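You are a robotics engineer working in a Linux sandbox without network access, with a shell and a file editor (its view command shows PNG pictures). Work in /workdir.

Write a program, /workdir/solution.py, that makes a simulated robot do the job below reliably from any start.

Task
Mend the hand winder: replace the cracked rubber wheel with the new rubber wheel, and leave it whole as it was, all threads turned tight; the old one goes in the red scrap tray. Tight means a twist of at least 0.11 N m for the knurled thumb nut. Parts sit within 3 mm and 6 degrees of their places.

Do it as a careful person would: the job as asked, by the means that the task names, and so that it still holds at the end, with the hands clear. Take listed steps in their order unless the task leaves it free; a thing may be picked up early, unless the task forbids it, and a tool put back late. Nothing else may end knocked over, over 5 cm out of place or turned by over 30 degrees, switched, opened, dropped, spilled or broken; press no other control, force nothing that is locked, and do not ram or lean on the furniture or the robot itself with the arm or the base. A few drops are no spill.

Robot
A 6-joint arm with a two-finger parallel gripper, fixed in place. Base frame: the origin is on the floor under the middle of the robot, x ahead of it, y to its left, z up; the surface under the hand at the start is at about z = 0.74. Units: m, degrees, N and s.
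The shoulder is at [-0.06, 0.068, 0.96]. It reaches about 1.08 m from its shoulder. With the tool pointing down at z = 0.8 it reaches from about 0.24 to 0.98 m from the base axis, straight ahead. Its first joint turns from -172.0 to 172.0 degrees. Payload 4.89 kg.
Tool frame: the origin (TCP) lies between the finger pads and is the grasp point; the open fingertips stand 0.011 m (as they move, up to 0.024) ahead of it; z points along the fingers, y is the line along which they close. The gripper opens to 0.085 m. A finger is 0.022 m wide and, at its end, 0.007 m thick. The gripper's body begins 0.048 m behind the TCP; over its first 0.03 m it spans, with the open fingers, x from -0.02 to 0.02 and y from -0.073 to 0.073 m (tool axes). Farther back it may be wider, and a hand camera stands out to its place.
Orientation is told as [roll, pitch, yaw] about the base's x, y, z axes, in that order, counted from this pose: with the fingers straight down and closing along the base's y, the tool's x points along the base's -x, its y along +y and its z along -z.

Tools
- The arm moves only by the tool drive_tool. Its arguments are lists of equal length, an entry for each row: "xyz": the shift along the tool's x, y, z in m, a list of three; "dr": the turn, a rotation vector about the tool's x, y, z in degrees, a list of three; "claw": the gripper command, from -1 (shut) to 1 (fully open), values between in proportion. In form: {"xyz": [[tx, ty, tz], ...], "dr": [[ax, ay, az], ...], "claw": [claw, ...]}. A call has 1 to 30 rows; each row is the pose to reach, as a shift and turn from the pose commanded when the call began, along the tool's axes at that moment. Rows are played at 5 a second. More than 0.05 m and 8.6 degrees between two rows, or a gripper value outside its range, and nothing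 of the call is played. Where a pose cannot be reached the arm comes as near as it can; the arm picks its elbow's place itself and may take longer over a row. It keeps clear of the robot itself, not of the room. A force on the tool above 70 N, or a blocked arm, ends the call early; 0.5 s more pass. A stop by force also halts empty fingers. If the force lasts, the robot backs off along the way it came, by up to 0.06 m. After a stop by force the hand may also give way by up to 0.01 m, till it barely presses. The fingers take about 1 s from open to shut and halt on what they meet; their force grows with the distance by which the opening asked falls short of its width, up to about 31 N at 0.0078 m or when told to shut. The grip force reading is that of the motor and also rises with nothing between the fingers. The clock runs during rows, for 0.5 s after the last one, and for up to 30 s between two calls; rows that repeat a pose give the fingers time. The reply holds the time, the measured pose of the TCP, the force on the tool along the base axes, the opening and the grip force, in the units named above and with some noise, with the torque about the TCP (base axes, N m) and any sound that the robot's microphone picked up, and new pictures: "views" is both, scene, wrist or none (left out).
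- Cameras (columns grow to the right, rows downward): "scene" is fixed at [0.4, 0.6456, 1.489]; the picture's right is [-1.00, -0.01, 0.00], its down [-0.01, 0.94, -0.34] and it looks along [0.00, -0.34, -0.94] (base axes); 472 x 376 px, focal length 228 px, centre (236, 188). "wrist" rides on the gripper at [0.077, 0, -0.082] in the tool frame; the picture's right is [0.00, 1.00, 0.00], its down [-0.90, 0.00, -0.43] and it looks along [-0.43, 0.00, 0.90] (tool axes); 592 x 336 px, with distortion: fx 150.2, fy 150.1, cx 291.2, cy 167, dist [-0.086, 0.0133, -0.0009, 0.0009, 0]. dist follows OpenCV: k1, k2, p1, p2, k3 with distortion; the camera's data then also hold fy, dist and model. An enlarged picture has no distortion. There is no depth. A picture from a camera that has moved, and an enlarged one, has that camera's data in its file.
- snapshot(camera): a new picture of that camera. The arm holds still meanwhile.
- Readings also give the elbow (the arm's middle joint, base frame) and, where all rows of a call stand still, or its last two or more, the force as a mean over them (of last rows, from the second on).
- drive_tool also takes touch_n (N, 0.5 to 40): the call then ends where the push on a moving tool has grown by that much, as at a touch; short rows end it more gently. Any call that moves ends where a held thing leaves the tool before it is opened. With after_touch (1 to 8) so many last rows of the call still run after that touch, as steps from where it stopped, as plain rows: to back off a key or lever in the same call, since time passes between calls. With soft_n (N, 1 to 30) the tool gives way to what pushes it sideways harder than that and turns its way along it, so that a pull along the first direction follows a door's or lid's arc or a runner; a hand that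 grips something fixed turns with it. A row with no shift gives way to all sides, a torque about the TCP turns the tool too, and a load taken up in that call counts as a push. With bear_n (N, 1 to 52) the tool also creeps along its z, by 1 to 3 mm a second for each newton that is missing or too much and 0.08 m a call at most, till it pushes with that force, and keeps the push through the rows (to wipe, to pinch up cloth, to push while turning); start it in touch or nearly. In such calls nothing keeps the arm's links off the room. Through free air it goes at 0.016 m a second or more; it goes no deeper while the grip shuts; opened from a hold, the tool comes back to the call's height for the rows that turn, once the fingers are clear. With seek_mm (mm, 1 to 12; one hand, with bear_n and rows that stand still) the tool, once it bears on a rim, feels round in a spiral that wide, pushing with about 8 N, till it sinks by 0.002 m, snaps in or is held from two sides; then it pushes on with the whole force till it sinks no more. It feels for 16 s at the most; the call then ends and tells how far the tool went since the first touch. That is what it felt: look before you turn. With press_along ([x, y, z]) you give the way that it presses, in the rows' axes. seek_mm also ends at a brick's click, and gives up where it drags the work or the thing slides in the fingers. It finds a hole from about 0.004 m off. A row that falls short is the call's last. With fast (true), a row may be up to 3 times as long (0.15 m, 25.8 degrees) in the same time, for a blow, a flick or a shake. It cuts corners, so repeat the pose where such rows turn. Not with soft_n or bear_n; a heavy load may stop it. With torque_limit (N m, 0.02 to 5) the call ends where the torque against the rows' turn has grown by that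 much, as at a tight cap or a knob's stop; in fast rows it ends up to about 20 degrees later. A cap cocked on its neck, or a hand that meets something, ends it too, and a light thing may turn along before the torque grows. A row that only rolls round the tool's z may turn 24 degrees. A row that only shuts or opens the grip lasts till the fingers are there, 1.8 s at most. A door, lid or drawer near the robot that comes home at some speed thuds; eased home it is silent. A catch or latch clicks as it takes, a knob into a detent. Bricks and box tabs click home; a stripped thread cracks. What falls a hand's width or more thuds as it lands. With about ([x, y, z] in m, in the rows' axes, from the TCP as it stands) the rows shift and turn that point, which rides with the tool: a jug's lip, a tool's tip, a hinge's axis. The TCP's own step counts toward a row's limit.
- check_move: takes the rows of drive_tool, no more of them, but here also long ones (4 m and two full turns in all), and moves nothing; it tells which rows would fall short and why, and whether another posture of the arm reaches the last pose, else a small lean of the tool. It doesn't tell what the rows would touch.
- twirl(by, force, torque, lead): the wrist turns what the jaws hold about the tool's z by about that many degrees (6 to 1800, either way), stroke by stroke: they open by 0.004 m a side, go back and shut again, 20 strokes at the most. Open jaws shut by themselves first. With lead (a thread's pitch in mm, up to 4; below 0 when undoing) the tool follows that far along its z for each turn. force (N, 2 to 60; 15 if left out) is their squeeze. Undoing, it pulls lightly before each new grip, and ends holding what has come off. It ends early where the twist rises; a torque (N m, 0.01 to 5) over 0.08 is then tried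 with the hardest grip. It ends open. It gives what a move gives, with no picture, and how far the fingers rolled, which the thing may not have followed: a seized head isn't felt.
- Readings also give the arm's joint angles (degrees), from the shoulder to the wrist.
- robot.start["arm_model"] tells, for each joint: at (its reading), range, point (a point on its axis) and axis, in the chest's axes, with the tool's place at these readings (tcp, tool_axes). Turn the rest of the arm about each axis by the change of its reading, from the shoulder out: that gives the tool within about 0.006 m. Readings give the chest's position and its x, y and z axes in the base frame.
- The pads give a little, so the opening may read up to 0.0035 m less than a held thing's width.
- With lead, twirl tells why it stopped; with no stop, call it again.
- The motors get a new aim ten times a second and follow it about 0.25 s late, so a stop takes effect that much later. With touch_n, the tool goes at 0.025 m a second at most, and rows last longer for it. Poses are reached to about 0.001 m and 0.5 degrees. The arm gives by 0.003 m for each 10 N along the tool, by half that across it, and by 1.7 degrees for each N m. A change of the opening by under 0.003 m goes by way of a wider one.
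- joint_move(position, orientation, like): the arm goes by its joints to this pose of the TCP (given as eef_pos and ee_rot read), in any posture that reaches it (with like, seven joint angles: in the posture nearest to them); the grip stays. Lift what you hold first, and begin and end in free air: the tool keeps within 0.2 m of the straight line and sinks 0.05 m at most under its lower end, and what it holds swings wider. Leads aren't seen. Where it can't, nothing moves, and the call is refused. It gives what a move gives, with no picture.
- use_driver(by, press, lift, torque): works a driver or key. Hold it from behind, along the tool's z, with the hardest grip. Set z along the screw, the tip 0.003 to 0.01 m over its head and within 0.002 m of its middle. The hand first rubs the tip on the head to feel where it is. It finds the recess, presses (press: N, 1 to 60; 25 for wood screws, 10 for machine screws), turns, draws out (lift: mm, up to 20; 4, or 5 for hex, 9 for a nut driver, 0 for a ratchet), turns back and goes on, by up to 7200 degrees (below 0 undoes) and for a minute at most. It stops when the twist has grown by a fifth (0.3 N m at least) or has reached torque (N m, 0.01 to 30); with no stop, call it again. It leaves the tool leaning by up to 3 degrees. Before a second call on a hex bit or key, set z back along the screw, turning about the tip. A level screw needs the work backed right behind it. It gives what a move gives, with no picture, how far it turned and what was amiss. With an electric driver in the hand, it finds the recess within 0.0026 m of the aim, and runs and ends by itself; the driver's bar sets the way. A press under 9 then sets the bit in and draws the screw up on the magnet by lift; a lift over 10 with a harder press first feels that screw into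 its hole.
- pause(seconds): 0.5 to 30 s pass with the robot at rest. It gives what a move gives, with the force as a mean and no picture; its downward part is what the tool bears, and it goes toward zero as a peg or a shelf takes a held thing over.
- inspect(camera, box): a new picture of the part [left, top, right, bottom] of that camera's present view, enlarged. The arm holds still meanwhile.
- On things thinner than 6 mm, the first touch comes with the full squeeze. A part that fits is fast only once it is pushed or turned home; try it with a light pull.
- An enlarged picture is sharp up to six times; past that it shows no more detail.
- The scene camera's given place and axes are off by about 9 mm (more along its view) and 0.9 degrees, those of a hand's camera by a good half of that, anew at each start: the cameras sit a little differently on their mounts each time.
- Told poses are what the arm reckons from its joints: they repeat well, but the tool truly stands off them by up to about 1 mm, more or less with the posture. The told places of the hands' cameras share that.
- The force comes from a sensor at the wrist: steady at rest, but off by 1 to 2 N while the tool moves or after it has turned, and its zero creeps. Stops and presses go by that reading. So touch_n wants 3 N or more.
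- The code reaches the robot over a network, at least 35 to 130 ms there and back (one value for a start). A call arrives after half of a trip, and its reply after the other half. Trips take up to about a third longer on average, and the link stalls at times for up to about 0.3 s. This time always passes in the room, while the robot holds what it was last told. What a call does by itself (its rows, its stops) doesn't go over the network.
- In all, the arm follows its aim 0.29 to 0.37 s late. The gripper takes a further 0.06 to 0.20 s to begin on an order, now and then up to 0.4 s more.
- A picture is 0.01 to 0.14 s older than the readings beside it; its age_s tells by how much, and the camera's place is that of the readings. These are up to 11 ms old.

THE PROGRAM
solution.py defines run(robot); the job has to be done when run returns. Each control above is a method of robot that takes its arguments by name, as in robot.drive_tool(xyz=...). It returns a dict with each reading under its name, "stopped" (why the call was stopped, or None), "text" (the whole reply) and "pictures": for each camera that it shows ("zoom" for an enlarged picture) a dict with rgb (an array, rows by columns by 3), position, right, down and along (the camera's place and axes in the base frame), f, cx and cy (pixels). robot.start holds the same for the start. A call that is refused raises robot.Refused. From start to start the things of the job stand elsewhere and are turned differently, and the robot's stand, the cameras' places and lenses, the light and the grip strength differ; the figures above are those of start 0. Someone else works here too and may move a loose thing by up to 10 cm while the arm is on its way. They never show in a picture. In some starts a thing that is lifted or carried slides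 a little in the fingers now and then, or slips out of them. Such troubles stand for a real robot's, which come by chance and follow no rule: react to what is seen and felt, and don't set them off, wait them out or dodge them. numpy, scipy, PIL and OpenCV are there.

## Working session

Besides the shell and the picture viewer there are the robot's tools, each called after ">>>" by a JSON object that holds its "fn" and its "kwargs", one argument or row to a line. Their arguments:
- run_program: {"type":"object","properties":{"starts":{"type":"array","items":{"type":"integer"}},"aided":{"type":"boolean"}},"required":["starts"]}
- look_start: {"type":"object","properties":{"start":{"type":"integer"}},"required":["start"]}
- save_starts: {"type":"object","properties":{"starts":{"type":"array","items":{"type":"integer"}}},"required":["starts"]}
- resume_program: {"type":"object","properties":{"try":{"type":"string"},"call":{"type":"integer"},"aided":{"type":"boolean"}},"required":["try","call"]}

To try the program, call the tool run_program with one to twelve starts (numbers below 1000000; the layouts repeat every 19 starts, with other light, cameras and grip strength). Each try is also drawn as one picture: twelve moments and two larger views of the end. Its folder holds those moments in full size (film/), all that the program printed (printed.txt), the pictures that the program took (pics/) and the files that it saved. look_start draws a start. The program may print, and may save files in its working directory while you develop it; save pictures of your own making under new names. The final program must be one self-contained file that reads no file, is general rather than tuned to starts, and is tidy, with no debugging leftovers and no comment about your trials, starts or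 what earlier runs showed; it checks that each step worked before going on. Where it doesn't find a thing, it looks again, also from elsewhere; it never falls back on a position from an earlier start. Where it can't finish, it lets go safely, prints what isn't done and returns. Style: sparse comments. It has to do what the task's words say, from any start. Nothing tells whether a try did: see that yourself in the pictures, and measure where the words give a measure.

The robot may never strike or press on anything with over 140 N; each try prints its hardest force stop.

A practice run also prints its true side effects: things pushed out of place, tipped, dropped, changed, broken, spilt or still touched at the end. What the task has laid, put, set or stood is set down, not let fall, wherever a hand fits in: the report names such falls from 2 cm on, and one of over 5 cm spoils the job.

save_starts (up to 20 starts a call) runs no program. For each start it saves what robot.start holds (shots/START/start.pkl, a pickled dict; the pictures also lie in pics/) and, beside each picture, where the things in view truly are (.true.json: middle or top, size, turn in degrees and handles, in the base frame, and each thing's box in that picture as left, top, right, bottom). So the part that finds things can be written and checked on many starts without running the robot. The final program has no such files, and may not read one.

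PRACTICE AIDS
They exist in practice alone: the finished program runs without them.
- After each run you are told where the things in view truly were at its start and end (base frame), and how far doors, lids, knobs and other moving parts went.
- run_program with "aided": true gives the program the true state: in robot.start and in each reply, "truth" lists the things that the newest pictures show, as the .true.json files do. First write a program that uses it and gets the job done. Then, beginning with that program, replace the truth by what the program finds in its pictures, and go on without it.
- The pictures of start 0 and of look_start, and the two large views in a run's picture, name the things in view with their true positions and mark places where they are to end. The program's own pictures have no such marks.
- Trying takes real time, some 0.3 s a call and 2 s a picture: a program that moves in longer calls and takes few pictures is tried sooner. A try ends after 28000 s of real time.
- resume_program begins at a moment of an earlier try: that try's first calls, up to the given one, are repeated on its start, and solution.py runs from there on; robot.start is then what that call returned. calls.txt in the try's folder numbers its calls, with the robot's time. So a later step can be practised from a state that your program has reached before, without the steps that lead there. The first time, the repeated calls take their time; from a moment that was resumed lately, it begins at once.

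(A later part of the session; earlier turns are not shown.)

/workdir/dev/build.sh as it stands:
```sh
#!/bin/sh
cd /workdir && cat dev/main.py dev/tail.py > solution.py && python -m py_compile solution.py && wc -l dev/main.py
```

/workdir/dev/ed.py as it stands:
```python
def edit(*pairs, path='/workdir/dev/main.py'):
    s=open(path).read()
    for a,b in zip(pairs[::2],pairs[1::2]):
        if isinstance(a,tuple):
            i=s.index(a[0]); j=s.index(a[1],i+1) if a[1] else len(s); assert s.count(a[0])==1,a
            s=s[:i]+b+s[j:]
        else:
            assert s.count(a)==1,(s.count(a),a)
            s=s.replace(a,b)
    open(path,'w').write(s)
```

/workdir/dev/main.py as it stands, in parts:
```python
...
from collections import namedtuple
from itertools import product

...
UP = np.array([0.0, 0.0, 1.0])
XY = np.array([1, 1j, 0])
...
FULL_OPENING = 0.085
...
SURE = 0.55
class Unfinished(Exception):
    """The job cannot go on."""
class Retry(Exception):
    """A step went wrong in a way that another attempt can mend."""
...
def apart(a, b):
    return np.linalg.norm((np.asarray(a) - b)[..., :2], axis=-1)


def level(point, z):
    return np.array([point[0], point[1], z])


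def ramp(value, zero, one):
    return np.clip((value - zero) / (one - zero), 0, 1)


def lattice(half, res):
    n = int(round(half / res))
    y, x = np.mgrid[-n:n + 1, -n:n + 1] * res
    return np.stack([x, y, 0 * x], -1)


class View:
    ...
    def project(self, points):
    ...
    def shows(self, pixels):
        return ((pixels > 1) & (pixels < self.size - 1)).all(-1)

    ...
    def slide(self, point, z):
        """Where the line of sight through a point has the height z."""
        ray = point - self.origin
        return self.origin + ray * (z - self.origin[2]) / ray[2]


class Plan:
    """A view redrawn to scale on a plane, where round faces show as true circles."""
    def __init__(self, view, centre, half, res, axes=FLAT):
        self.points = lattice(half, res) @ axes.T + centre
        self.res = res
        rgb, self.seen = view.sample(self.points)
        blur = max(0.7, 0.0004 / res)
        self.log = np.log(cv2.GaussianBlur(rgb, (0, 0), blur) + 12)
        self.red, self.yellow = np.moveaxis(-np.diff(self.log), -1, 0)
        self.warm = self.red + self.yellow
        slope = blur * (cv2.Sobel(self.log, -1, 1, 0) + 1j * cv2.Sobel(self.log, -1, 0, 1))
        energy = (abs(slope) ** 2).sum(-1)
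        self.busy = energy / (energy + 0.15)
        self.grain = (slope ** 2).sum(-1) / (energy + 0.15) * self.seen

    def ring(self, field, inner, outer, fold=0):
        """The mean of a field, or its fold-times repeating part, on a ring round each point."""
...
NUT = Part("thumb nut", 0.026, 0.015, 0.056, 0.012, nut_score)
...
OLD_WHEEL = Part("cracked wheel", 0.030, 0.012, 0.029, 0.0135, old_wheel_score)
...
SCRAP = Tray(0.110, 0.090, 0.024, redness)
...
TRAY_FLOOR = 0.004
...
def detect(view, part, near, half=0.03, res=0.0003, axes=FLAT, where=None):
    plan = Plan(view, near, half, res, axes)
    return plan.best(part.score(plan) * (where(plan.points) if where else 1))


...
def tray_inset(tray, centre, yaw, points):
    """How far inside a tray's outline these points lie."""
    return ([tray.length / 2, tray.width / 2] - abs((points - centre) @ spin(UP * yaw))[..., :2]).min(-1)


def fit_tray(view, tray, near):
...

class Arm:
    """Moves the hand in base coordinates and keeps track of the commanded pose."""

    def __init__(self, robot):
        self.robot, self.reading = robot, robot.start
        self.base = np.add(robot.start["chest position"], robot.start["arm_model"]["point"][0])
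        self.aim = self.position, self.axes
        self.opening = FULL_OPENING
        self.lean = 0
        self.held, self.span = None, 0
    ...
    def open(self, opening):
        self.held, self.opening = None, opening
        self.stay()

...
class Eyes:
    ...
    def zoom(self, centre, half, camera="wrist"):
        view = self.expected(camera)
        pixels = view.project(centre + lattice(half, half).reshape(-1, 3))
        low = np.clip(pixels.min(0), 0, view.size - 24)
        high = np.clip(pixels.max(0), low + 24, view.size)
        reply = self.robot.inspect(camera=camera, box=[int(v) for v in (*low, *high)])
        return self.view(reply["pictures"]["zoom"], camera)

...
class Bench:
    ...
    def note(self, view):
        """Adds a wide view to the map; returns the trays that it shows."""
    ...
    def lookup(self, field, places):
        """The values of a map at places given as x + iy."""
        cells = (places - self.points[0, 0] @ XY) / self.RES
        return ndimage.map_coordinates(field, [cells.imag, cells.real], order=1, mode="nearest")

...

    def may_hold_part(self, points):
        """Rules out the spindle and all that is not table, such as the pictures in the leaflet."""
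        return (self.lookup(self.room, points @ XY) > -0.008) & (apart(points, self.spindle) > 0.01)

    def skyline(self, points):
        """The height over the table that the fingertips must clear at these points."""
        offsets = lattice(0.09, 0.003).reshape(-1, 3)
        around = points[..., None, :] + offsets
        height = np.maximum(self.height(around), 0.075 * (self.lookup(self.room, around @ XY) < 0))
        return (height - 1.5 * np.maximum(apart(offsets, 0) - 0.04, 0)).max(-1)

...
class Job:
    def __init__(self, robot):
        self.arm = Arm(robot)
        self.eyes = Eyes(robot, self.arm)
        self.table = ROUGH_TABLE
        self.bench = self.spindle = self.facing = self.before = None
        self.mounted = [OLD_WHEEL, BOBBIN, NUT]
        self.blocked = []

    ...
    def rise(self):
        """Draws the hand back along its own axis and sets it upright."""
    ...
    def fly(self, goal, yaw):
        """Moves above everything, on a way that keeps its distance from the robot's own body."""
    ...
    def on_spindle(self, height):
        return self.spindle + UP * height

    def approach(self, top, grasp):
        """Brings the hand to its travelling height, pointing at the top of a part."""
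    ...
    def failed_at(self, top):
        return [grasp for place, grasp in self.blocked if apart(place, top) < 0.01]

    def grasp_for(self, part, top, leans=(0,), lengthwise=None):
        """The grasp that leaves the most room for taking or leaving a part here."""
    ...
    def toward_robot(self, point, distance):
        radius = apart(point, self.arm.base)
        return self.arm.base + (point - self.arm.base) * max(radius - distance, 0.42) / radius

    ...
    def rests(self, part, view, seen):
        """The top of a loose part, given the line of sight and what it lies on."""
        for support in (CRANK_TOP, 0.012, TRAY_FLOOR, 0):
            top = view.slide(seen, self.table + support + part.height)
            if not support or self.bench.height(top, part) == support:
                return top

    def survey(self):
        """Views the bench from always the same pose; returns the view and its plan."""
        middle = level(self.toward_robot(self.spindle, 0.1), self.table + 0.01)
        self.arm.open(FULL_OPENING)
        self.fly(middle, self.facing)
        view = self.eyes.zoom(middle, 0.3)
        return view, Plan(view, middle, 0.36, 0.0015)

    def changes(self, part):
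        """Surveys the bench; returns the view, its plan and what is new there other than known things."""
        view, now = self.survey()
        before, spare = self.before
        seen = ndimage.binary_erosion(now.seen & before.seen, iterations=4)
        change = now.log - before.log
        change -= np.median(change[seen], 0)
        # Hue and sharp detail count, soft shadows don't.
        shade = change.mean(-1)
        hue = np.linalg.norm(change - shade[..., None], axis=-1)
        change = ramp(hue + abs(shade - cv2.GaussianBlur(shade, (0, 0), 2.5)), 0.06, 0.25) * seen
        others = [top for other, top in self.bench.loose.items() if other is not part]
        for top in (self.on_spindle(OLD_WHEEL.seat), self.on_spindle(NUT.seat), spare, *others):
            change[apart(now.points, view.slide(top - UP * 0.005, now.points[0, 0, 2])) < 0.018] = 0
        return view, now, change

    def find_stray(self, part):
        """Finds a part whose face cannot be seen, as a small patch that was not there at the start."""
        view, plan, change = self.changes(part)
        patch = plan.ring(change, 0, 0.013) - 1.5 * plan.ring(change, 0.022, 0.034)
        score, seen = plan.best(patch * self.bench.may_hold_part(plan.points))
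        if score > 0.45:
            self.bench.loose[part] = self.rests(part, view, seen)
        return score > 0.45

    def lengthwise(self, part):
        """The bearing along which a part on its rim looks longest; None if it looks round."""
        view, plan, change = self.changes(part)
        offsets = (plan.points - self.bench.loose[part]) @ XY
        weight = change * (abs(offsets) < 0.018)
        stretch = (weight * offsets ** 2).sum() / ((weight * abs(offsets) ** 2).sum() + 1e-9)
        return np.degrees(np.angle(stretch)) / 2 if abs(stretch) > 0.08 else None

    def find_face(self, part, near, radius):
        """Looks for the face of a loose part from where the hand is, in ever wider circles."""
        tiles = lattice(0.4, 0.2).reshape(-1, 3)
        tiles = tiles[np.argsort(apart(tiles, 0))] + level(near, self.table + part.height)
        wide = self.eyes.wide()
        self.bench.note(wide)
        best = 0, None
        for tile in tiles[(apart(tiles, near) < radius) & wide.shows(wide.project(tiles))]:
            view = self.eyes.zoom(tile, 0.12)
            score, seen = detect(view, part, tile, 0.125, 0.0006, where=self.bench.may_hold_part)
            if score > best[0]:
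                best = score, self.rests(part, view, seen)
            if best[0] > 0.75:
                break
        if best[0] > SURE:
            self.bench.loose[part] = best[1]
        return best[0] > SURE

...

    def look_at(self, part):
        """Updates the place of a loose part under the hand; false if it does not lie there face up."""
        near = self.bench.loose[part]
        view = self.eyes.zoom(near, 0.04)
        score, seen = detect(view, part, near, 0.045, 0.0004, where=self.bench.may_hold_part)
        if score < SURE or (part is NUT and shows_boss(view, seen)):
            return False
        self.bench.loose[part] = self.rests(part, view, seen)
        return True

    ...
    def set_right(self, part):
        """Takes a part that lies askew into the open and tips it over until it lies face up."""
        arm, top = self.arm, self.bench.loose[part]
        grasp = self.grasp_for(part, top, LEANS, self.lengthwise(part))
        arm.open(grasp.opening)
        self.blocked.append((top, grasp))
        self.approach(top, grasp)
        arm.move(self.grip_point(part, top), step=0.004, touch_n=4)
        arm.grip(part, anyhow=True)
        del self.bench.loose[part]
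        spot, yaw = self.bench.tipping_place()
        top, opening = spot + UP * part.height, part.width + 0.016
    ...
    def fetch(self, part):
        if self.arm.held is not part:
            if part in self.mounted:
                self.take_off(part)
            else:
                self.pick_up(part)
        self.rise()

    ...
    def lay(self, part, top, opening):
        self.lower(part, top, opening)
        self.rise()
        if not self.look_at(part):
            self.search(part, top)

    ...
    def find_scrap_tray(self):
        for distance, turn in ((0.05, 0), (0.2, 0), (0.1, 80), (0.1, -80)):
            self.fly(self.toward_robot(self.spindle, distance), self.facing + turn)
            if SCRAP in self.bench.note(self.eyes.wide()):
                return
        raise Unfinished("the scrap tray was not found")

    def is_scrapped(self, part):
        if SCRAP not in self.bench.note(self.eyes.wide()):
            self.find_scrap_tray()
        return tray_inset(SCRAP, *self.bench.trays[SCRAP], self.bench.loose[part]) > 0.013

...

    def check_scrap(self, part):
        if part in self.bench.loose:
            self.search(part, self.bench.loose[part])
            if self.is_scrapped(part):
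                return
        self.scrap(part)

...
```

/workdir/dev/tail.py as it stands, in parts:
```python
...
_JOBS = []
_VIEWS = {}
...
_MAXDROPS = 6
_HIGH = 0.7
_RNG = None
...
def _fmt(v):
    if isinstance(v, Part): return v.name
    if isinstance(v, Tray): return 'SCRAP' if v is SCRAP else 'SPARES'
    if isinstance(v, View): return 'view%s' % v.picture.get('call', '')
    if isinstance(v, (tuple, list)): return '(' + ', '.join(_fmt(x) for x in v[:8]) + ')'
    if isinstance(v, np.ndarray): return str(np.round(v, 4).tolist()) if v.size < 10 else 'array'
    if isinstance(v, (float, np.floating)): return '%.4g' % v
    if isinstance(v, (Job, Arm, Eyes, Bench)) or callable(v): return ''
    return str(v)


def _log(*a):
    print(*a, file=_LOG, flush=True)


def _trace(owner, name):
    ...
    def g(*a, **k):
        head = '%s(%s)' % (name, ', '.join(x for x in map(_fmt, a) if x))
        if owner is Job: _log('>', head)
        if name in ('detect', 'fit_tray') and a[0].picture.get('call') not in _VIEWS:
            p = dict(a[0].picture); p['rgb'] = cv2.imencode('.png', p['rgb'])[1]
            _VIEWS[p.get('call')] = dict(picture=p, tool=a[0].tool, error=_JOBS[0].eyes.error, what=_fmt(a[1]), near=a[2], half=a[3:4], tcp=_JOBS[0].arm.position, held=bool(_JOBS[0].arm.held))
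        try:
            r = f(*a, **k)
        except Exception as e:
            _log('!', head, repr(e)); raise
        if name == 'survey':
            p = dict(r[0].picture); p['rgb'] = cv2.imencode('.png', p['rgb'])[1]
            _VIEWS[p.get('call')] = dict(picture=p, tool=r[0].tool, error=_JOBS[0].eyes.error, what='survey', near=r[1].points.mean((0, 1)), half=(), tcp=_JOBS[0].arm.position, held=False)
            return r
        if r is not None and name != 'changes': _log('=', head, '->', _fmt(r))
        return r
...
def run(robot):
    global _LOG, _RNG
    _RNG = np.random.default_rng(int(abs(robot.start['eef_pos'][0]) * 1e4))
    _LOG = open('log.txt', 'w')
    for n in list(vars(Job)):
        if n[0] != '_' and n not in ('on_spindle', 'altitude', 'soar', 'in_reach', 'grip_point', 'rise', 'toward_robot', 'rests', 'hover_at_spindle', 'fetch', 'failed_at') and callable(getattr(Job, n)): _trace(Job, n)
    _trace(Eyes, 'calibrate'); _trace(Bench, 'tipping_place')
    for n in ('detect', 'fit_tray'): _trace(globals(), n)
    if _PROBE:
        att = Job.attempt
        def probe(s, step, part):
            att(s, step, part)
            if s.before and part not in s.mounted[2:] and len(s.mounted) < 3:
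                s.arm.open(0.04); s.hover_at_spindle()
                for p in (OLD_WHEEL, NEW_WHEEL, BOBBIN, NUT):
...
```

```bash
cd /workdir && cp dev/main.py dev/main_019.py && python - <<'E'
import sys; sys.path.insert(0,'dev')
from ed import edit
edit(
"""class Arm:
""",'''class Change:
    """What is new between two plans of the bench made from the same pose, known things left out."""

    def __init__(self, before, now, known):
        self.plan = now
        self.seen = ndimage.binary_erosion(now.seen & before.seen, iterations=4)
        shift = now.log - before.log
        shift -= np.median(shift[self.seen], 0)
        # Hue and sharp detail count, soft shadows don't.
        shade = shift.mean(-1)
        hue = np.linalg.norm(shift - shade[..., None], axis=-1)
        self.amount = ramp(hue + abs(shade - cv2.GaussianBlur(shade, (0, 0), 2.5)), 0.06, 0.25) * self.seen
        for top in known:
            self.amount[abs(self.offsets(top)) < 0.018] = 0

    def offsets(self, top):
        """Each point of the plan as x + iy from where a part with this top shows in it."""
        points = self.plan.points
        return (points - self.plan.view.slide(top - UP * 0.005, points[0, 0, 2])) @ XY

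    def rules_out(self, top):
        near = self.seen & (abs(self.offsets(top)) < 0.016)
        return near.any() and self.amount[near].mean() < 0.12

    def patch(self, where):
        """The score and place of the patch that is most like a part in size."""
        score = self.plan.ring(self.amount, 0, 0.013) - 1.5 * self.plan.ring(self.amount, 0.022, 0.034)
        return self.plan.best(score * where(self.plan.points))

    def lengthwise(self, top):
        """The bearing along which a part on its rim looks longest; None if it looks round."""
        offsets = self.offsets(top)
        weight = self.amount * (abs(offsets) < 0.018)
        stretch = (weight * offsets ** 2).sum() / ((weight * abs(offsets) ** 2).sum() + 1e-9)
        return np.degrees(np.angle(stretch)) / 2 if abs(stretch) > 0.08 else None


class Arm:
''',
"""        self.res = res
        rgb, self.seen""","""        self.view, self.res = view, res
        rgb, self.seen""",
("    def survey(self):","    def look_at(self, part):"),'''    def survey(self):
        """Views the bench from always the same pose."""
        middle = level(self.toward_robot(self.spindle, 0.1), self.table + 0.01)
        self.rise()
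        self.arm.open(FULL_OPENING)
        self.fly(middle, self.facing)
        return Plan(self.eyes.zoom(middle, 0.3), middle, 0.36, 0.0015)

    def change(self, part):
        known = [self.on_spindle(OLD_WHEEL.seat), self.on_spindle(NUT.seat), self.spare, *self.bench.others(part)]
        return Change(self.before, self.survey(), known)

    def find_face(self, part, near, radius, change):
        """Looks for the face of a loose part from where the hand is, in ever wider circles."""
        tiles = lattice(0.4, 0.2).reshape(-1, 3)
        tiles = tiles[np.argsort(apart(tiles, 0))] + level(near, self.table + part.height)
        wide = self.eyes.wide()
        self.bench.note(wide)
        best = SURE
        for tile in tiles[(apart(tiles, near) < radius) & wide.shows(wide.project(tiles))]:
            view = self.eyes.zoom(tile, 0.12)
            score, seen = detect(view, part, tile, 0.125, 0.0006, where=partial(self.bench.may_hold, part))
            top = self.rests(part, view, seen)
            if score > best and not (change and change.rules_out(top) and apart(top, self.spare) > 0.02):
                best, self.bench.loose[part] = score, top
            if best > 0.75:
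                break
        return best > SURE

    def find_patch(self, part, change):
        """Finds a part whose face cannot be seen, as a small patch that was not there at first."""
        score, seen = change.patch(partial(self.bench.may_hold, part))
        if score > 0.45:
            self.bench.loose[part] = self.rests(part, change.plan.view, seen)
        return score > 0.45

    def search(self, part, near):
        """Looks for a loose part from above, from several places if need be."""
        change = None if self.spare is None else self.change(part)
        if self.find_face(part, near, 0.3, change) or (change and self.find_patch(part, change)):
            return
        for lookout, turn, radius in ((near, 0, 0.3), (self.toward_robot(self.spindle, 0.2), 0, 0.45),
                                      (self.spindle, 80, 0.3), (self.toward_robot(self.spindle, 0.1), -80, 0.6)):
            self.fly(lookout, self.facing + turn)
            if self.find_face(part, near, radius, change):
                return
        raise Unfinished(f"the {part.name} was not found")

    def find_spare(self, part):
        self.before = self.survey()
        self.search(part, self.arm.position)
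        self.spare = self.bench.loose[part]

''',
"where=self.bench.may_hold_part)\n        if score < SURE","where=partial(self.bench.may_hold, part))\n        if score < SURE",
"from itertools import product","from functools import partial\nfrom itertools import product",
("    def may_hold_part(self, points):","    def skyline"),'''    def others(self, part):
        return [top for other, top in self.loose.items() if other is not part]

    def may_hold(self, part, points):
        """Rules out the places of other parts and all that is not table, such as the pictures in the leaflet."""
        taken = np.any([apart(points, place) < 0.01 for place in (self.spindle, *self.others(part))], 0)
        return (self.lookup(self.room, points @ XY) > -0.008) & ~taken

''',
"self.lengthwise(part))","self.change(part).lengthwise(top))",
"self.facing = self.before = None","self.facing = self.before = self.spare = None",
("    def is_scrapped(self, part):","    def check_scrap"),'''    def scrap_tray_stayed(self):
        """Whether the scrap tray stands where it was last seen; if not, it is sought anew."""
        centre = self.bench.trays[SCRAP][0]
        score, seen, _ = fit_tray(self.eyes.wide(), SCRAP, centre)
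        if score > 0.4 and apart(seen, centre) < 0.01:
            return True
        self.find_scrap_tray()
        return False

    def is_scrapped(self, part):
        if not self.scrap_tray_stayed():
            self.search(part, self.bench.trays[SCRAP][0])
        return tray_inset(SCRAP, *self.bench.trays[SCRAP], self.bench.loose[part]) > 0.013

    def scrap(self, part):
        if SCRAP not in self.bench.trays:
            self.find_scrap_tray()
        # A part that fell into the tray is set down anew, unless the fingers find no room there.
        if part in self.bench.loose and len(self.failed_at(self.bench.loose[part])) > 1 and self.is_scrapped(part):
            return
        for count in range(6):
            self.fetch(part)
            top = self.bench.trays[SCRAP][0] + UP * (TRAY_FLOOR + part.height)
            grasp = self.grasp_for(part, top)
            self.approach(top, grasp)
            if count > 2 or self.scrap_tray_stayed():
                self.lay(part, top, grasp.opening)
                if self.is_scrapped(part):
                    return
        raise Retry(f"the {part.name} is not in the scrap tray")

''')
edit("""            p = dict(r[0].picture); p['rgb'] = cv2.imencode('.png', p['rgb'])[1]
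            _VIEWS[p.get('call')] = dict(picture=p, tool=r[0].tool, error=_JOBS[0].eyes.error, what='survey', near=r[1].points""","""            p = dict(r.view.picture); p['rgb'] = cv2.imencode('.png', p['rgb'])[1]
            _VIEWS[p.get('call')] = dict(picture=p, tool=r.view.tool, error=_JOBS[0].eyes.error, what='survey', near=r.points""",
"name != 'changes'","name != 'change'",
"(Job, Arm, Eyes, Bench)","(Job, Arm, Eyes, Bench, Change)",
"_trace(Bench, 'tipping_place')","_trace(Bench, 'tipping_place'); _trace(Change, 'patch'); _trace(Change, 'lengthwise')\n    ro = Change.rules_out\n    def rules_out(s, top):\n        near = s.seen & (abs(s.offsets(top)) < 0.016); _log('fresh', _fmt(top), _fmt(s.amount[near].mean() if near.any() else -1.0)); return ro(s, top)\n    Change.rules_out = rules_out",
"_HIGH = 0.7","_HIGH = 0.25",
"""        except Exception as e:
            _log('!', head, repr(e)); raise""","""        except Exception as e:
            _log('!', head, repr(e))
            if not isinstance(e, (Retry, Unfinished)): _log(_tb.format_exc())
            raise""",
path='/workdir/dev/tail.py')
E
sh dev/build.sh; python -m pyflakes dev/main.py 2>&1 | head
```

```text
1189 dev/main.py
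python3.13: No module named pyflakes
```

>>> {"fn": "run_program", "kwargs": {
  "starts": [63,81,69,77,44,48,50,53,65,67],
  "aided": true
}}

```text
start 63: the program ran to its end; ended at 482 s after 346 calls; force stops 0; side effects: bw scrap was pushed out of place; picture: runs/020_start63/film.png
truly, at the start (base frame, m): new rubber wheel middle [0.28, 0.614, 0.748], turned -86.0 degrees; brass bobbin middle [0.434, 0.617, 0.775], turned 0.0 degrees; knurled thumb nut middle [0.434, 0.617, 0.788], turned 0.0 degrees; cracked rubber wheel middle [0.434, 0.617, 0.763], turned 0.0 degrees; red scrap tray top [0.445, 0.491, 0.744], turned -122.0 degrees; green pattern dial middle [0.113, 0.535, 0.896], turned to -60.0 degrees (shut -60.0, open 60.0); blue spares tray middle [0.269, 0.482, 0.748], turned 0.0 degrees; red scrap tray middle [0.445, 0.491, 0.752], turned 58.0 degrees; winder crank middle [0.366, 0.617, 0.764], turned to 0.0 degrees (shut 0.0, open 360.0); winder reel middle [0.5, 0.631, 0.779], turned 180.0 degrees
truly, at the end (base frame, m): new rubber wheel middle [0.419, 0.581, 0.767], turned 55.0 degrees; brass bobbin middle [0.333, 0.474, 0.752], turned -149.0 degrees; knurled thumb nut middle [0.558, 0.536, 0.747], turned 70.0 degrees; cracked rubber wheel middle [0.432, 0.411, 0.75], turned -6.0 degrees; red scrap tray top [0.42, 0.397, 0.744], turned -128.0 degrees; green pattern dial middle [0.113, 0.535, 0.896], turned to -60.0 degrees (shut -60.0, open 60.0); winder crank middle [0.366, 0.617, 0.764], turned to -0.2 degrees (shut 0.0, open 360.0); winder reel middle [0.5, 0.631, 0.779], turned 180.0 degrees; blue spares tray middle [0.269, 0.482, 0.748], turned 0.0 degrees; red scrap tray middle [0.42, 0.397, 0.752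], turned 52.0 degrees; winder leaflet middle [0.383, 0.793, 0.873], turned -4.0 degrees
truly, parts that move: green pattern dial turns from -60 (shut) to 60 (open) degrees: -60 at the start, -60 to -60 on the way, -60 at the end; winder crank turns from 0 (shut) to 360 (open) degrees: 0 at the start, -0.2 to 0 on the way, -0.2 at the end; cream lifter lever turns from 0 (shut) to 55 (open) degrees: 0 at the start, 0 to 0 on the way, 0 at the end
Trying again: the thumb nut left the fingers.
Trying again: the bobbin left the fingers.
Trying again: the cracked wheel left the fingers.
Trying again: the new wheel left the fingers.
Trying again: the new wheel left the fingers.
Trying again: the new wheel left the fingers.
Stopped: the new wheel was not found. Not done: fit the new wheel, refit the bobbin, turn the thumb nut tight, check the scrap tray.

start 81: the program ran to its end; ended at 380 s after 271 calls; force stops 0; side effects: none; picture: runs/020_start81/film.png
truly, at the start (base frame, m): new rubber wheel middle [0.292, 0.522, 0.75], turned 115.0 degrees; knurled thumb nut middle [0.484, 0.617, 0.788], turned 0.0 degrees; red scrap tray top [0.465, 0.48, 0.744], turned -126.0 degrees; green pattern dial middle [0.163, 0.535, 0.896], turned to -60.0 degrees (shut -60.0, open 60.0); cream lifter lever middle [0.038, 0.576, 0.893], turned to 0.0 degrees (shut 0.0, open 55.0); blue spares tray middle [0.267, 0.509, 0.748], turned 8.0 degrees
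truly, at the end (base frame, m): new rubber wheel middle [0.527, 0.605, 0.767], turned -153.0 degrees; brass bobbin middle [0.371, 0.521, 0.746], turned 0.0 degrees; knurled thumb nut middle [0.58, 0.521, 0.747], turned 99.0 degrees; cracked rubber wheel middle [0.467, 0.481, 0.75], turned -17.0 degrees; red scrap tray top [0.465, 0.48, 0.744], turned -126.0 degrees; green pattern dial middle [0.163, 0.535, 0.896], turned to -60.0 degrees (shut -60.0, open 60.0); winder crank middle [0.416, 0.617, 0.764], turned to 0.1 degrees (shut 0.0, open 360.0); winder reel middle [0.549, 0.631, 0.779], turned -179.0 degrees; red scrap tray middle [0.465, 0.48, 0.752], turned 54.0 degrees; winder leaflet middle [0.441, 0.788, 0.873], turned -7.0 degrees; blue spares tray middle [0.267, 0.51, 0.748], turned 9.0 degrees
truly, parts that move: green pattern dial turns from -60 (shut) to 60 (open) degrees: -60 at the start, -60 to -60 on the way, -60 at the end; cream lifter lever turns from 0 (shut) to 55 (open) degrees: 0 at the start, 0 to 0 on the way, 0 at the end; winder crank turns from 0 (shut) to 360 (open) degrees: 0 at the start, 0 to 0.1 on the way, 0.1 at the end
Trying again: the bobbin left the fingers.
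Trying again: the cracked wheel left the fingers.
Trying again: the new wheel left the fingers.
Stopped: the new wheel was not found. Not done: fit the new wheel, refit the bobbin, turn the thumb nut tight, check the scrap tray.

start 69: the program ran to its end; ended at 706 s after 505 calls; force stops 0; side effects: bw scrap was pushed out of place; picture: runs/020_start69/film.png
truly, at the start (base frame, m): new rubber wheel middle [0.629, 0.114, 0.746], turned 91.0 degrees; knurled thumb nut middle [0.767, -0.184, 0.788], turned -90.0 degrees; red scrap tray top [0.654, -0.198, 0.744], turned -170.0 degrees; green pattern dial middle [0.685, 0.138, 0.896], turned to -60.0 degrees (shut -60.0, open 60.0); red scrap tray middle [0.654, -0.198, 0.752], turned 10.0 degrees; blue spares tray middle [0.632, -0.018, 0.748], turned -90.0 degrees; winder crank middle [0.767, -0.116, 0.764], turned to 0.0 degrees (shut 0.0, open 360.0); winder reel middle [0.781, -0.249, 0.779], turned 90.0 degrees
truly, at the end (base frame, m): new rubber wheel middle [0.629, 0.114, 0.746], turned 91.0 degrees; brass bobbin middle [0.655, -0.298, 0.746], turned -119.0 degrees; knurled thumb nut middle [0.701, -0.27, 0.747], turned 16.0 degrees; cracked rubber wheel middle [0.6, -0.175, 0.759], turned -90.0 degrees; red scrap tray top [0.599, -0.211, 0.744], turned -90.0 degrees; winder crank middle [0.767, -0.116, 0.764], turned to 0.0 degrees (shut 0.0, open 360.0); winder reel middle [0.781, -0.249, 0.779], turned 90.0 degrees; red scrap tray middle [0.599, -0.211, 0.752], turned 90.0 degrees; green pattern dial middle [0.685, 0.138, 0.896], turned to -60.0 degrees (shut -60.0, open 60.0); blue spares tray middle [0.634, -0.016, 0.748], turned -89.0 degrees; winder leaflet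 middle [0.946, -0.163, 0.873], turned -87.0 degrees
truly, parts that move: green pattern dial turns from -60 (shut) to 60 (open) degrees: -60 at the start, -60 to -60 on the way, -60 at the end; winder crank turns from 0 (shut) to 360 (open) degrees: 0 at the start, 0 to 0 on the way, 0 at the end; cream lifter lever turns from 0 (shut) to 55 (open) degrees: 0 at the start, 0 to 0 on the way, 0 at the end; red trip lever slides from 0 (shut) to 36 (open) mm: 0 at the start, 0 to 0 on the way, 0 at the end; spare machine foot holder slides from 0 (shut) to 9 (open) mm: 0 at the start, 0 to 0 on the way, 0 at the end
Trying again: the thumb nut left the fingers.
Trying again: the bobbin left the fingers.
Trying again: the cracked wheel left the fingers.
Trying again: the hand was stopped on its way.
Trying again: the fingers missed the cracked wheel.
Trying again: the fingers missed the cracked wheel.
Trying again: the fingers missed the cracked wheel.
Trying again: the fingers missed the cracked wheel.
Trying again: the cracked wheel left the fingers.
Stopped: the cracked wheel was not found. Not done: put the cracked wheel in the scrap tray, fit the new wheel, refit the bobbin, turn the thumb nut tight, check the scrap tray.

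start 77: the program ran to its end; ended at 902 s after 535 calls; force stops 0; side effects: none; picture: runs/020_start77/film.png
truly, at the start (base frame, m): knurled thumb nut middle [0.717, -0.334, 0.788], turned -90.0 degrees; red scrap tray top [0.602, -0.361, 0.744], turned -26.0 degrees
truly, at the end (base frame, m): new rubber wheel middle [0.717, -0.334, 0.763], turned 135.0 degrees; brass bobbin middle [0.717, -0.334, 0.775], turned 173.0 degrees; knurled thumb nut middle [0.717, -0.334, 0.789], turned 148.0 degrees; cracked rubber wheel middle [0.605, -0.365, 0.75], turned -101.0 degrees; red scrap tray top [0.602, -0.362, 0.744], turned -26.0 degrees; winder crank middle [0.717, -0.266, 0.764], turned to 0.0 degrees (shut 0.0, open 360.0); green pattern dial middle [0.635, -0.012, 0.896], turned to -60.0 degrees (shut -60.0, open 60.0); winder reel middle [0.731, -0.399, 0.779], turned 90.0 degrees; red scrap tray middle [0.602, -0.362, 0.752], turned 154.0 degrees; blue spares tray middle [0.582, -0.168, 0.748], turned -90.0 degrees; winder leaflet middle [0.912, -0.291, 0.873], turned -86.0 degrees; cream lifter lever middle [0.676, 0.113, 0.893], turned to 0.0 degrees (shut 0.0, open 55.0)
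truly, parts that move: green pattern dial turns from -60 (shut) to 60 (open) degrees: -60 at the start, -60 to -60 on the way, -60 at the end; winder crank turns from 0 (shut) to 360 (open) degrees: 0 at the start, 0 to 0 on the way, 0 at the end; cream lifter lever turns from 0 (shut) to 55 (open) degrees: 0 at the start, 0 to 0 on the way, 0 at the end
Trying again: the thumb nut left the fingers.
Trying again: the bobbin left the fingers.
Trying again: the bobbin left the fingers.
Trying again: the bobbin left the fingers.
Trying again: the bobbin left the fingers.
Trying again: the fingers missed the bobbin.
Trying again: the bobbin left the fingers.
Trying again: the fingers met something over the bobbin.
Trying again: the fingers met something over the bobbin.
Trying again: the fingers missed the bobbin.
The winder is mended.

start 44: the program ran to its end; ended at 913 s after 535 calls; force stops 0; side effects: none; picture: runs/020_start44/film.png
truly, at the start (base frame, m): new rubber wheel middle [0.28, 0.614, 0.748], turned -86.0 degrees; knurled thumb nut middle [0.434, 0.617, 0.788], turned 0.0 degrees; cracked rubber wheel middle [0.434, 0.617, 0.763], turned 0.0 degrees; red scrap tray top [0.445, 0.491, 0.744], turned -122.0 degrees; red scrap tray middle [0.445, 0.491, 0.752], turned 58.0 degrees; winder reel middle [0.5, 0.631, 0.779], turned 180.0 degrees; blue spares tray middle [0.269, 0.482, 0.748], turned 0.0 degrees; winder crank middle [0.366, 0.617, 0.764], turned to 0.0 degrees (shut 0.0, open 360.0)
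truly, at the end (base frame, m): new rubber wheel middle [0.434, 0.617, 0.763], turned -65.0 degrees; knurled thumb nut middle [0.434, 0.617, 0.789], turned 38.0 degrees; cracked rubber wheel middle [0.445, 0.493, 0.75], turned -18.0 degrees; red scrap tray top [0.445, 0.49, 0.744], turned -122.0 degrees; green pattern dial middle [0.113, 0.535, 0.896], turned to -60.0 degrees (shut -60.0, open 60.0); winder crank middle [0.366, 0.617, 0.764], turned to 0.1 degrees (shut 0.0, open 360.0); winder reel middle [0.5, 0.631, 0.779], turned 180.0 degrees; red scrap tray middle [0.445, 0.49, 0.752], turned 58.0 degrees; blue spares tray middle [0.269, 0.482, 0.748], turned 0.0 degrees; winder leaflet middle [0.383, 0.793, 0.873], turned -4.0 degrees; cream lifter lever middle [-0.012, 0.576, 0.893], turned to 0.0 degrees (shut 0.0, open 55.0)
truly, parts that move: winder crank turns from 0 (shut) to 360 (open) degrees: 0 at the start, 0 to 0.4 on the way, 0.1 at the end; green pattern dial turns from -60 (shut) to 60 (open) degrees: -60 at the start, -60 to -60 on the way, -60 at the end; cream lifter lever turns from 0 (shut) to 55 (open) degrees: 0 at the start, 0 to 0 on the way, 0 at the end
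Trying again: the bobbin left the fingers.
Trying again: the new wheel left the fingers.
Trying again: the new wheel left the fingers.
Trying again: the new wheel left the fingers.
Trying again: the new wheel left the fingers.
Trying again: the fingers missed the thumb nut.
Trying again: the thumb nut left the fingers.
The winder is mended.

start 48: the program ran to its end; ended at 721 s after 412 calls; force stops 0; side effects: none; picture: runs/020_start48/film.png
truly, at the start (base frame, m): red scrap tray top [0.564, 0.482, 0.744], turned 180.0 degrees; red trip lever middle [-0.106, 0.633, 0.872], slid to 0.0 (shut 0.0, open 0.036); green pattern dial middle [0.113, 0.535, 0.896], turned to -60.0 degrees (shut -60.0, open 60.0); blue spares tray middle [0.269, 0.482, 0.748], turned 0.0 degrees
truly, at the end (base frame, m): knurled thumb nut middle [0.434, 0.617, 0.789], turned 20.0 degrees; cracked rubber wheel middle [0.567, 0.483, 0.75], turned -157.0 degrees; red scrap tray top [0.564, 0.482, 0.744], turned 180.0 degrees; green pattern dial middle [0.113, 0.535, 0.896], turned to -60.0 degrees (shut -60.0, open 60.0); winder crank middle [0.366, 0.617, 0.764], turned to 0.3 degrees (shut 0.0, open 360.0); winder reel middle [0.5, 0.631, 0.779], turned 180.0 degrees; blue spares tray middle [0.269, 0.482, 0.748], turned 0.0 degrees; winder leaflet middle [0.444, 0.805, 0.873], turned -6.0 degrees; red scrap tray middle [0.564, 0.482, 0.752], turned 0.0 degrees; cream lifter lever middle [-0.012, 0.576, 0.893], turned to 0.0 degrees (shut 0.0, open 55.0)
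truly, parts that move: red trip lever slides from 0 (shut) to 36 (open) mm: 0 at the start, 0 to 0 on the way, 0 at the end; green pattern dial turns from -60 (shut) to 60 (open) degrees: -60 at the start, -60 to -60 on the way, -60 at the end; winder crank turns from 0 (shut) to 360 (open) degrees: 0 at the start, 0 to 0.3 on the way, 0.3 at the end; cream lifter lever turns from 0 (shut) to 55 (open) degrees: 0 at the start, 0 to 0 on the way, 0 at the end
Trying again: the thumb nut left the fingers.
Trying again: the cracked wheel left the fingers.
Trying again: the cracked wheel left the fingers.
Trying again: the new wheel left the fingers.
Trying again: the thumb nut left the fingers.
Trying again: the thumb nut left the fingers.
The winder is mended.

start 50: the program ran to its end; ended at 304 s after 213 calls; force stops 0; side effects: none; picture: runs/020_start50/film.png
truly, at the start (base frame, m): new rubber wheel middle [0.629, 0.114, 0.746], turned 91.0 degrees; knurled thumb nut middle [0.767, -0.184, 0.788], turned -90.0 degrees; red scrap tray top [0.654, -0.198, 0.744], turned -170.0 degrees
truly, at the end (base frame, m): new rubber wheel middle [0.629, 0.114, 0.746], turned 91.0 degrees; knurled thumb nut middle [0.701, -0.273, 0.747], turned 7.0 degrees; cracked rubber wheel middle [0.767, -0.184, 0.763], turned -90.0 degrees; red scrap tray top [0.654, -0.198, 0.744], turned -170.0 degrees; winder crank middle [0.767, -0.116, 0.764], turned to 0.0 degrees (shut 0.0, open 360.0); winder reel middle [0.781, -0.25, 0.779], turned 90.0 degrees; red scrap tray middle [0.654, -0.198, 0.752], turned 10.0 degrees; green pattern dial middle [0.685, 0.137, 0.896], turned to -60.0 degrees (shut -60.0, open 60.0); blue spares tray middle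 [0.632, -0.019, 0.748], turned -90.0 degrees; winder leaflet middle [0.946, -0.164, 0.873], turned -87.0 degrees
truly, parts that move: green pattern dial turns from -60 (shut) to 60 (open) degrees: -60 at the start, -60 to -60 on the way, -60 at the end; winder crank turns from 0 (shut) to 360 (open) degrees: 0 at the start, 0 to 0 on the way, 0 at the end; cream lifter lever turns from 0 (shut) to 55 (open) degrees: 0 at the start, 0 to 0 on the way, 0 at the end
Trying again: the thumb nut left the fingers.
Trying again: the bobbin left the fingers.
Stopped: the bobbin was not found. Not done: take off the bobbin, put the cracked wheel in the scrap tray, fit the new wheel, refit the bobbin, turn the thumb nut tight, check the scrap tray.

start 53: the program ran to its end; ended at 321 s after 227 calls; force stops 0; side effects: none; picture: runs/020_start53/film.png
truly, at the start (base frame, m): new rubber wheel middle [0.533, 0.639, 0.746], turned 126.0 degrees; brass bobbin middle [0.534, 0.717, 0.775], turned 0.0 degrees; knurled thumb nut middle [0.534, 0.717, 0.788], turned 0.0 degrees; cracked rubber wheel middle [0.534, 0.717, 0.763], turned 0.0 degrees; red scrap tray top [0.664, 0.582, 0.744], turned 180.0 degrees
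truly, at the end (base frame, m): new rubber wheel middle [0.533, 0.639, 0.746], turned 126.0 degrees; brass bobbin middle [0.558, 0.581, 0.746], turned 0.0 degrees; knurled thumb nut middle [0.476, 0.619, 0.747], turned 107.0 degrees; cracked rubber wheel middle [0.555, 0.635, 0.754], turned -74.0 degrees; red scrap tray top [0.664, 0.582, 0.744], turned 180.0 degrees; green pattern dial middle [0.213, 0.635, 0.896], turned to -60.0 degrees (shut -60.0, open 60.0); winder crank middle [0.466, 0.717, 0.764], turned to 0.0 degrees (shut 0.0, open 360.0); winder reel middle [0.6, 0.731, 0.779], turned -180.0 degrees; winder leaflet middle [0.488, 0.885, 0.873], turned -2.0 degrees; blue spares tray middle [0.369, 0.582, 0.748], turned 0.0 degrees; red scrap tray middle [0.664, 0.582, 0.752], turned 0.0 degrees
truly, parts that move: winder crank turns from 0 (shut) to 360 (open) degrees: 0 at the start, 0 to 0 on the way, 0 at the end; green pattern dial turns from -60 (shut) to 60 (open) degrees: -60 at the start, -60 to -60 on the way, -60 at the end; cream lifter lever turns from 0 (shut) to 55 (open) degrees: 0 at the start, 0 to 0 on the way, 0 at the end
Trying again: the thumb nut left the fingers.
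Trying again: the cracked wheel left the fingers.
Stopped: the cracked wheel was not found. Not done: put the cracked wheel in the scrap tray, fit the new wheel, refit the bobbin, turn the thumb nut tight, check the scrap tray.

start 65: the program ran to its end; ended at 849 s after 496 calls; force stops 0; side effects: none; picture: runs/020_start65/film.png
truly, at the start (base frame, m): new rubber wheel middle [0.103, 0.678, 0.746], turned 140.0 degrees; knurled thumb nut middle [0.284, 0.667, 0.788], turned 0.0 degrees; cracked rubber wheel middle [0.284, 0.667, 0.763], turned 0.0 degrees; red scrap tray top [0.414, 0.532, 0.744], turned 180.0 degrees; green pattern dial middle [-0.037, 0.585, 0.896], turned to -60.0 degrees (shut -60.0, open 60.0); blue spares tray middle [0.119, 0.532, 0.748], turned 0.0 degrees; winder crank middle [0.216, 0.667, 0.764], turned to 0.0 degrees (shut 0.0, open 360.0); red scrap tray middle [0.414, 0.532, 0.752], turned 0.0 degrees
truly, at the end (base frame, m): knurled thumb nut middle [0.284, 0.667, 0.789], turned -160.0 degrees; cracked rubber wheel middle [0.417, 0.534, 0.75], turned -88.0 degrees; red scrap tray top [0.414, 0.532, 0.744], turned -180.0 degrees; winder crank middle [0.216, 0.667, 0.764], turned to 0.0 degrees (shut 0.0, open 360.0); winder reel middle [0.35, 0.681, 0.779], turned -180.0 degrees; green pattern dial middle [-0.037, 0.585, 0.896], turned to -60.0 degrees (shut -60.0, open 60.0); blue spares tray middle [0.119, 0.532, 0.748], turned 0.0 degrees; red scrap tray middle [0.414, 0.532, 0.752], turned 0.0 degrees; winder leaflet middle [0.231, 0.872, 0.873], turned 0.0 degrees
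truly, parts that move: green pattern dial turns from -60 (shut) to 60 (open) degrees: -60 at the start, -60 to -60 on the way, -60 at the end; winder crank turns from 0 (shut) to 360 (open) degrees: 0 at the start, 0 to 0 on the way, 0 at the end; cream lifter lever turns from 0 (shut) to 55 (open) degrees: 0 at the start, 0 to 0 on the way, 0 at the end
Trying again: the bobbin left the fingers.
Trying again: the cracked wheel left the fingers.
Trying again: the cracked wheel left the fingers.
Trying again: the fingers missed the new wheel.
Trying again: the hand was stopped on its way.
Trying again: the bobbin left the fingers.
Trying again: the bobbin left the fingers.
Trying again: the thumb nut left the fingers.
The winder is mended.

start 67: the program ran to its end; ended at 735 s after 445 calls; force stops 0; side effects: none; picture: runs/020_start67/film.png
truly, at the start (base frame, m): new rubber wheel middle [0.299, 0.563, 0.746], turned -149.0 degrees; knurled thumb nut middle [0.434, 0.617, 0.788], turned 0.0 degrees; red scrap tray top [0.564, 0.482, 0.744], turned 180.0 degrees; green pattern dial middle [0.113, 0.535, 0.896], turned to -60.0 degrees (shut -60.0, open 60.0); blue spares tray middle [0.269, 0.482, 0.748], turned 0.0 degrees; cream lifter lever middle [-0.012, 0.576, 0.893], turned to 0.0 degrees (shut 0.0, open 55.0); winder crank middle [0.366, 0.617, 0.764], turned to 0.0 degrees (shut 0.0, open 360.0); winder reel middle [0.5, 0.631, 0.779], turned -180.0 degrees; winder leaflet middle [0.444, 0.805, 0.873], turned -6.0 degrees; red scrap tray middle [0.564, 0.482, 0.752], turned 0.0 degrees
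truly, at the end (base frame, m): knurled thumb nut middle [0.434, 0.617, 0.789], turned -168.0 degrees; cracked rubber wheel middle [0.566, 0.484, 0.75], turned -1.0 degrees; red scrap tray top [0.564, 0.482, 0.744], turned 180.0 degrees; green pattern dial middle [0.113, 0.535, 0.896], turned to -60.0 degrees (shut -60.0, open 60.0); winder crank middle [0.366, 0.617, 0.764], turned to 0.0 degrees (shut 0.0, open 360.0); winder reel middle [0.5, 0.631, 0.779], turned -180.0 degrees; blue spares tray middle [0.269, 0.482, 0.748], turned 0.0 degrees; winder leaflet middle [0.444, 0.805, 0.873], turned -6.0 degrees; red scrap tray middle [0.564, 0.482, 0.752], turned 0.0 degrees; cream lifter lever middle [-0.012, 0.576, 0.893], turned to 0.0 degrees (shut 0.0, open 55.0)
truly, parts that move: green pattern dial turns from -60 (shut) to 60 (open) degrees: -60 at the start, -60 to -60 on the way, -60 at the end; cream lifter lever turns from 0 (shut) to 55 (open) degrees: 0 at the start, 0 to 0 on the way, 0 at the end; winder crank turns from 0 (shut) to 360 (open) degrees: 0 at the start, 0 to 0 on the way, 0 at the end
Trying again: the thumb nut left the fingers.
Trying again: the cracked wheel left the fingers.
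Trying again: the cracked wheel left the fingers.
Trying again: the new wheel left the fingers.
Trying again: the bobbin left the fingers.
Trying again: the thumb nut left the fingers.
The winder is mended.
```

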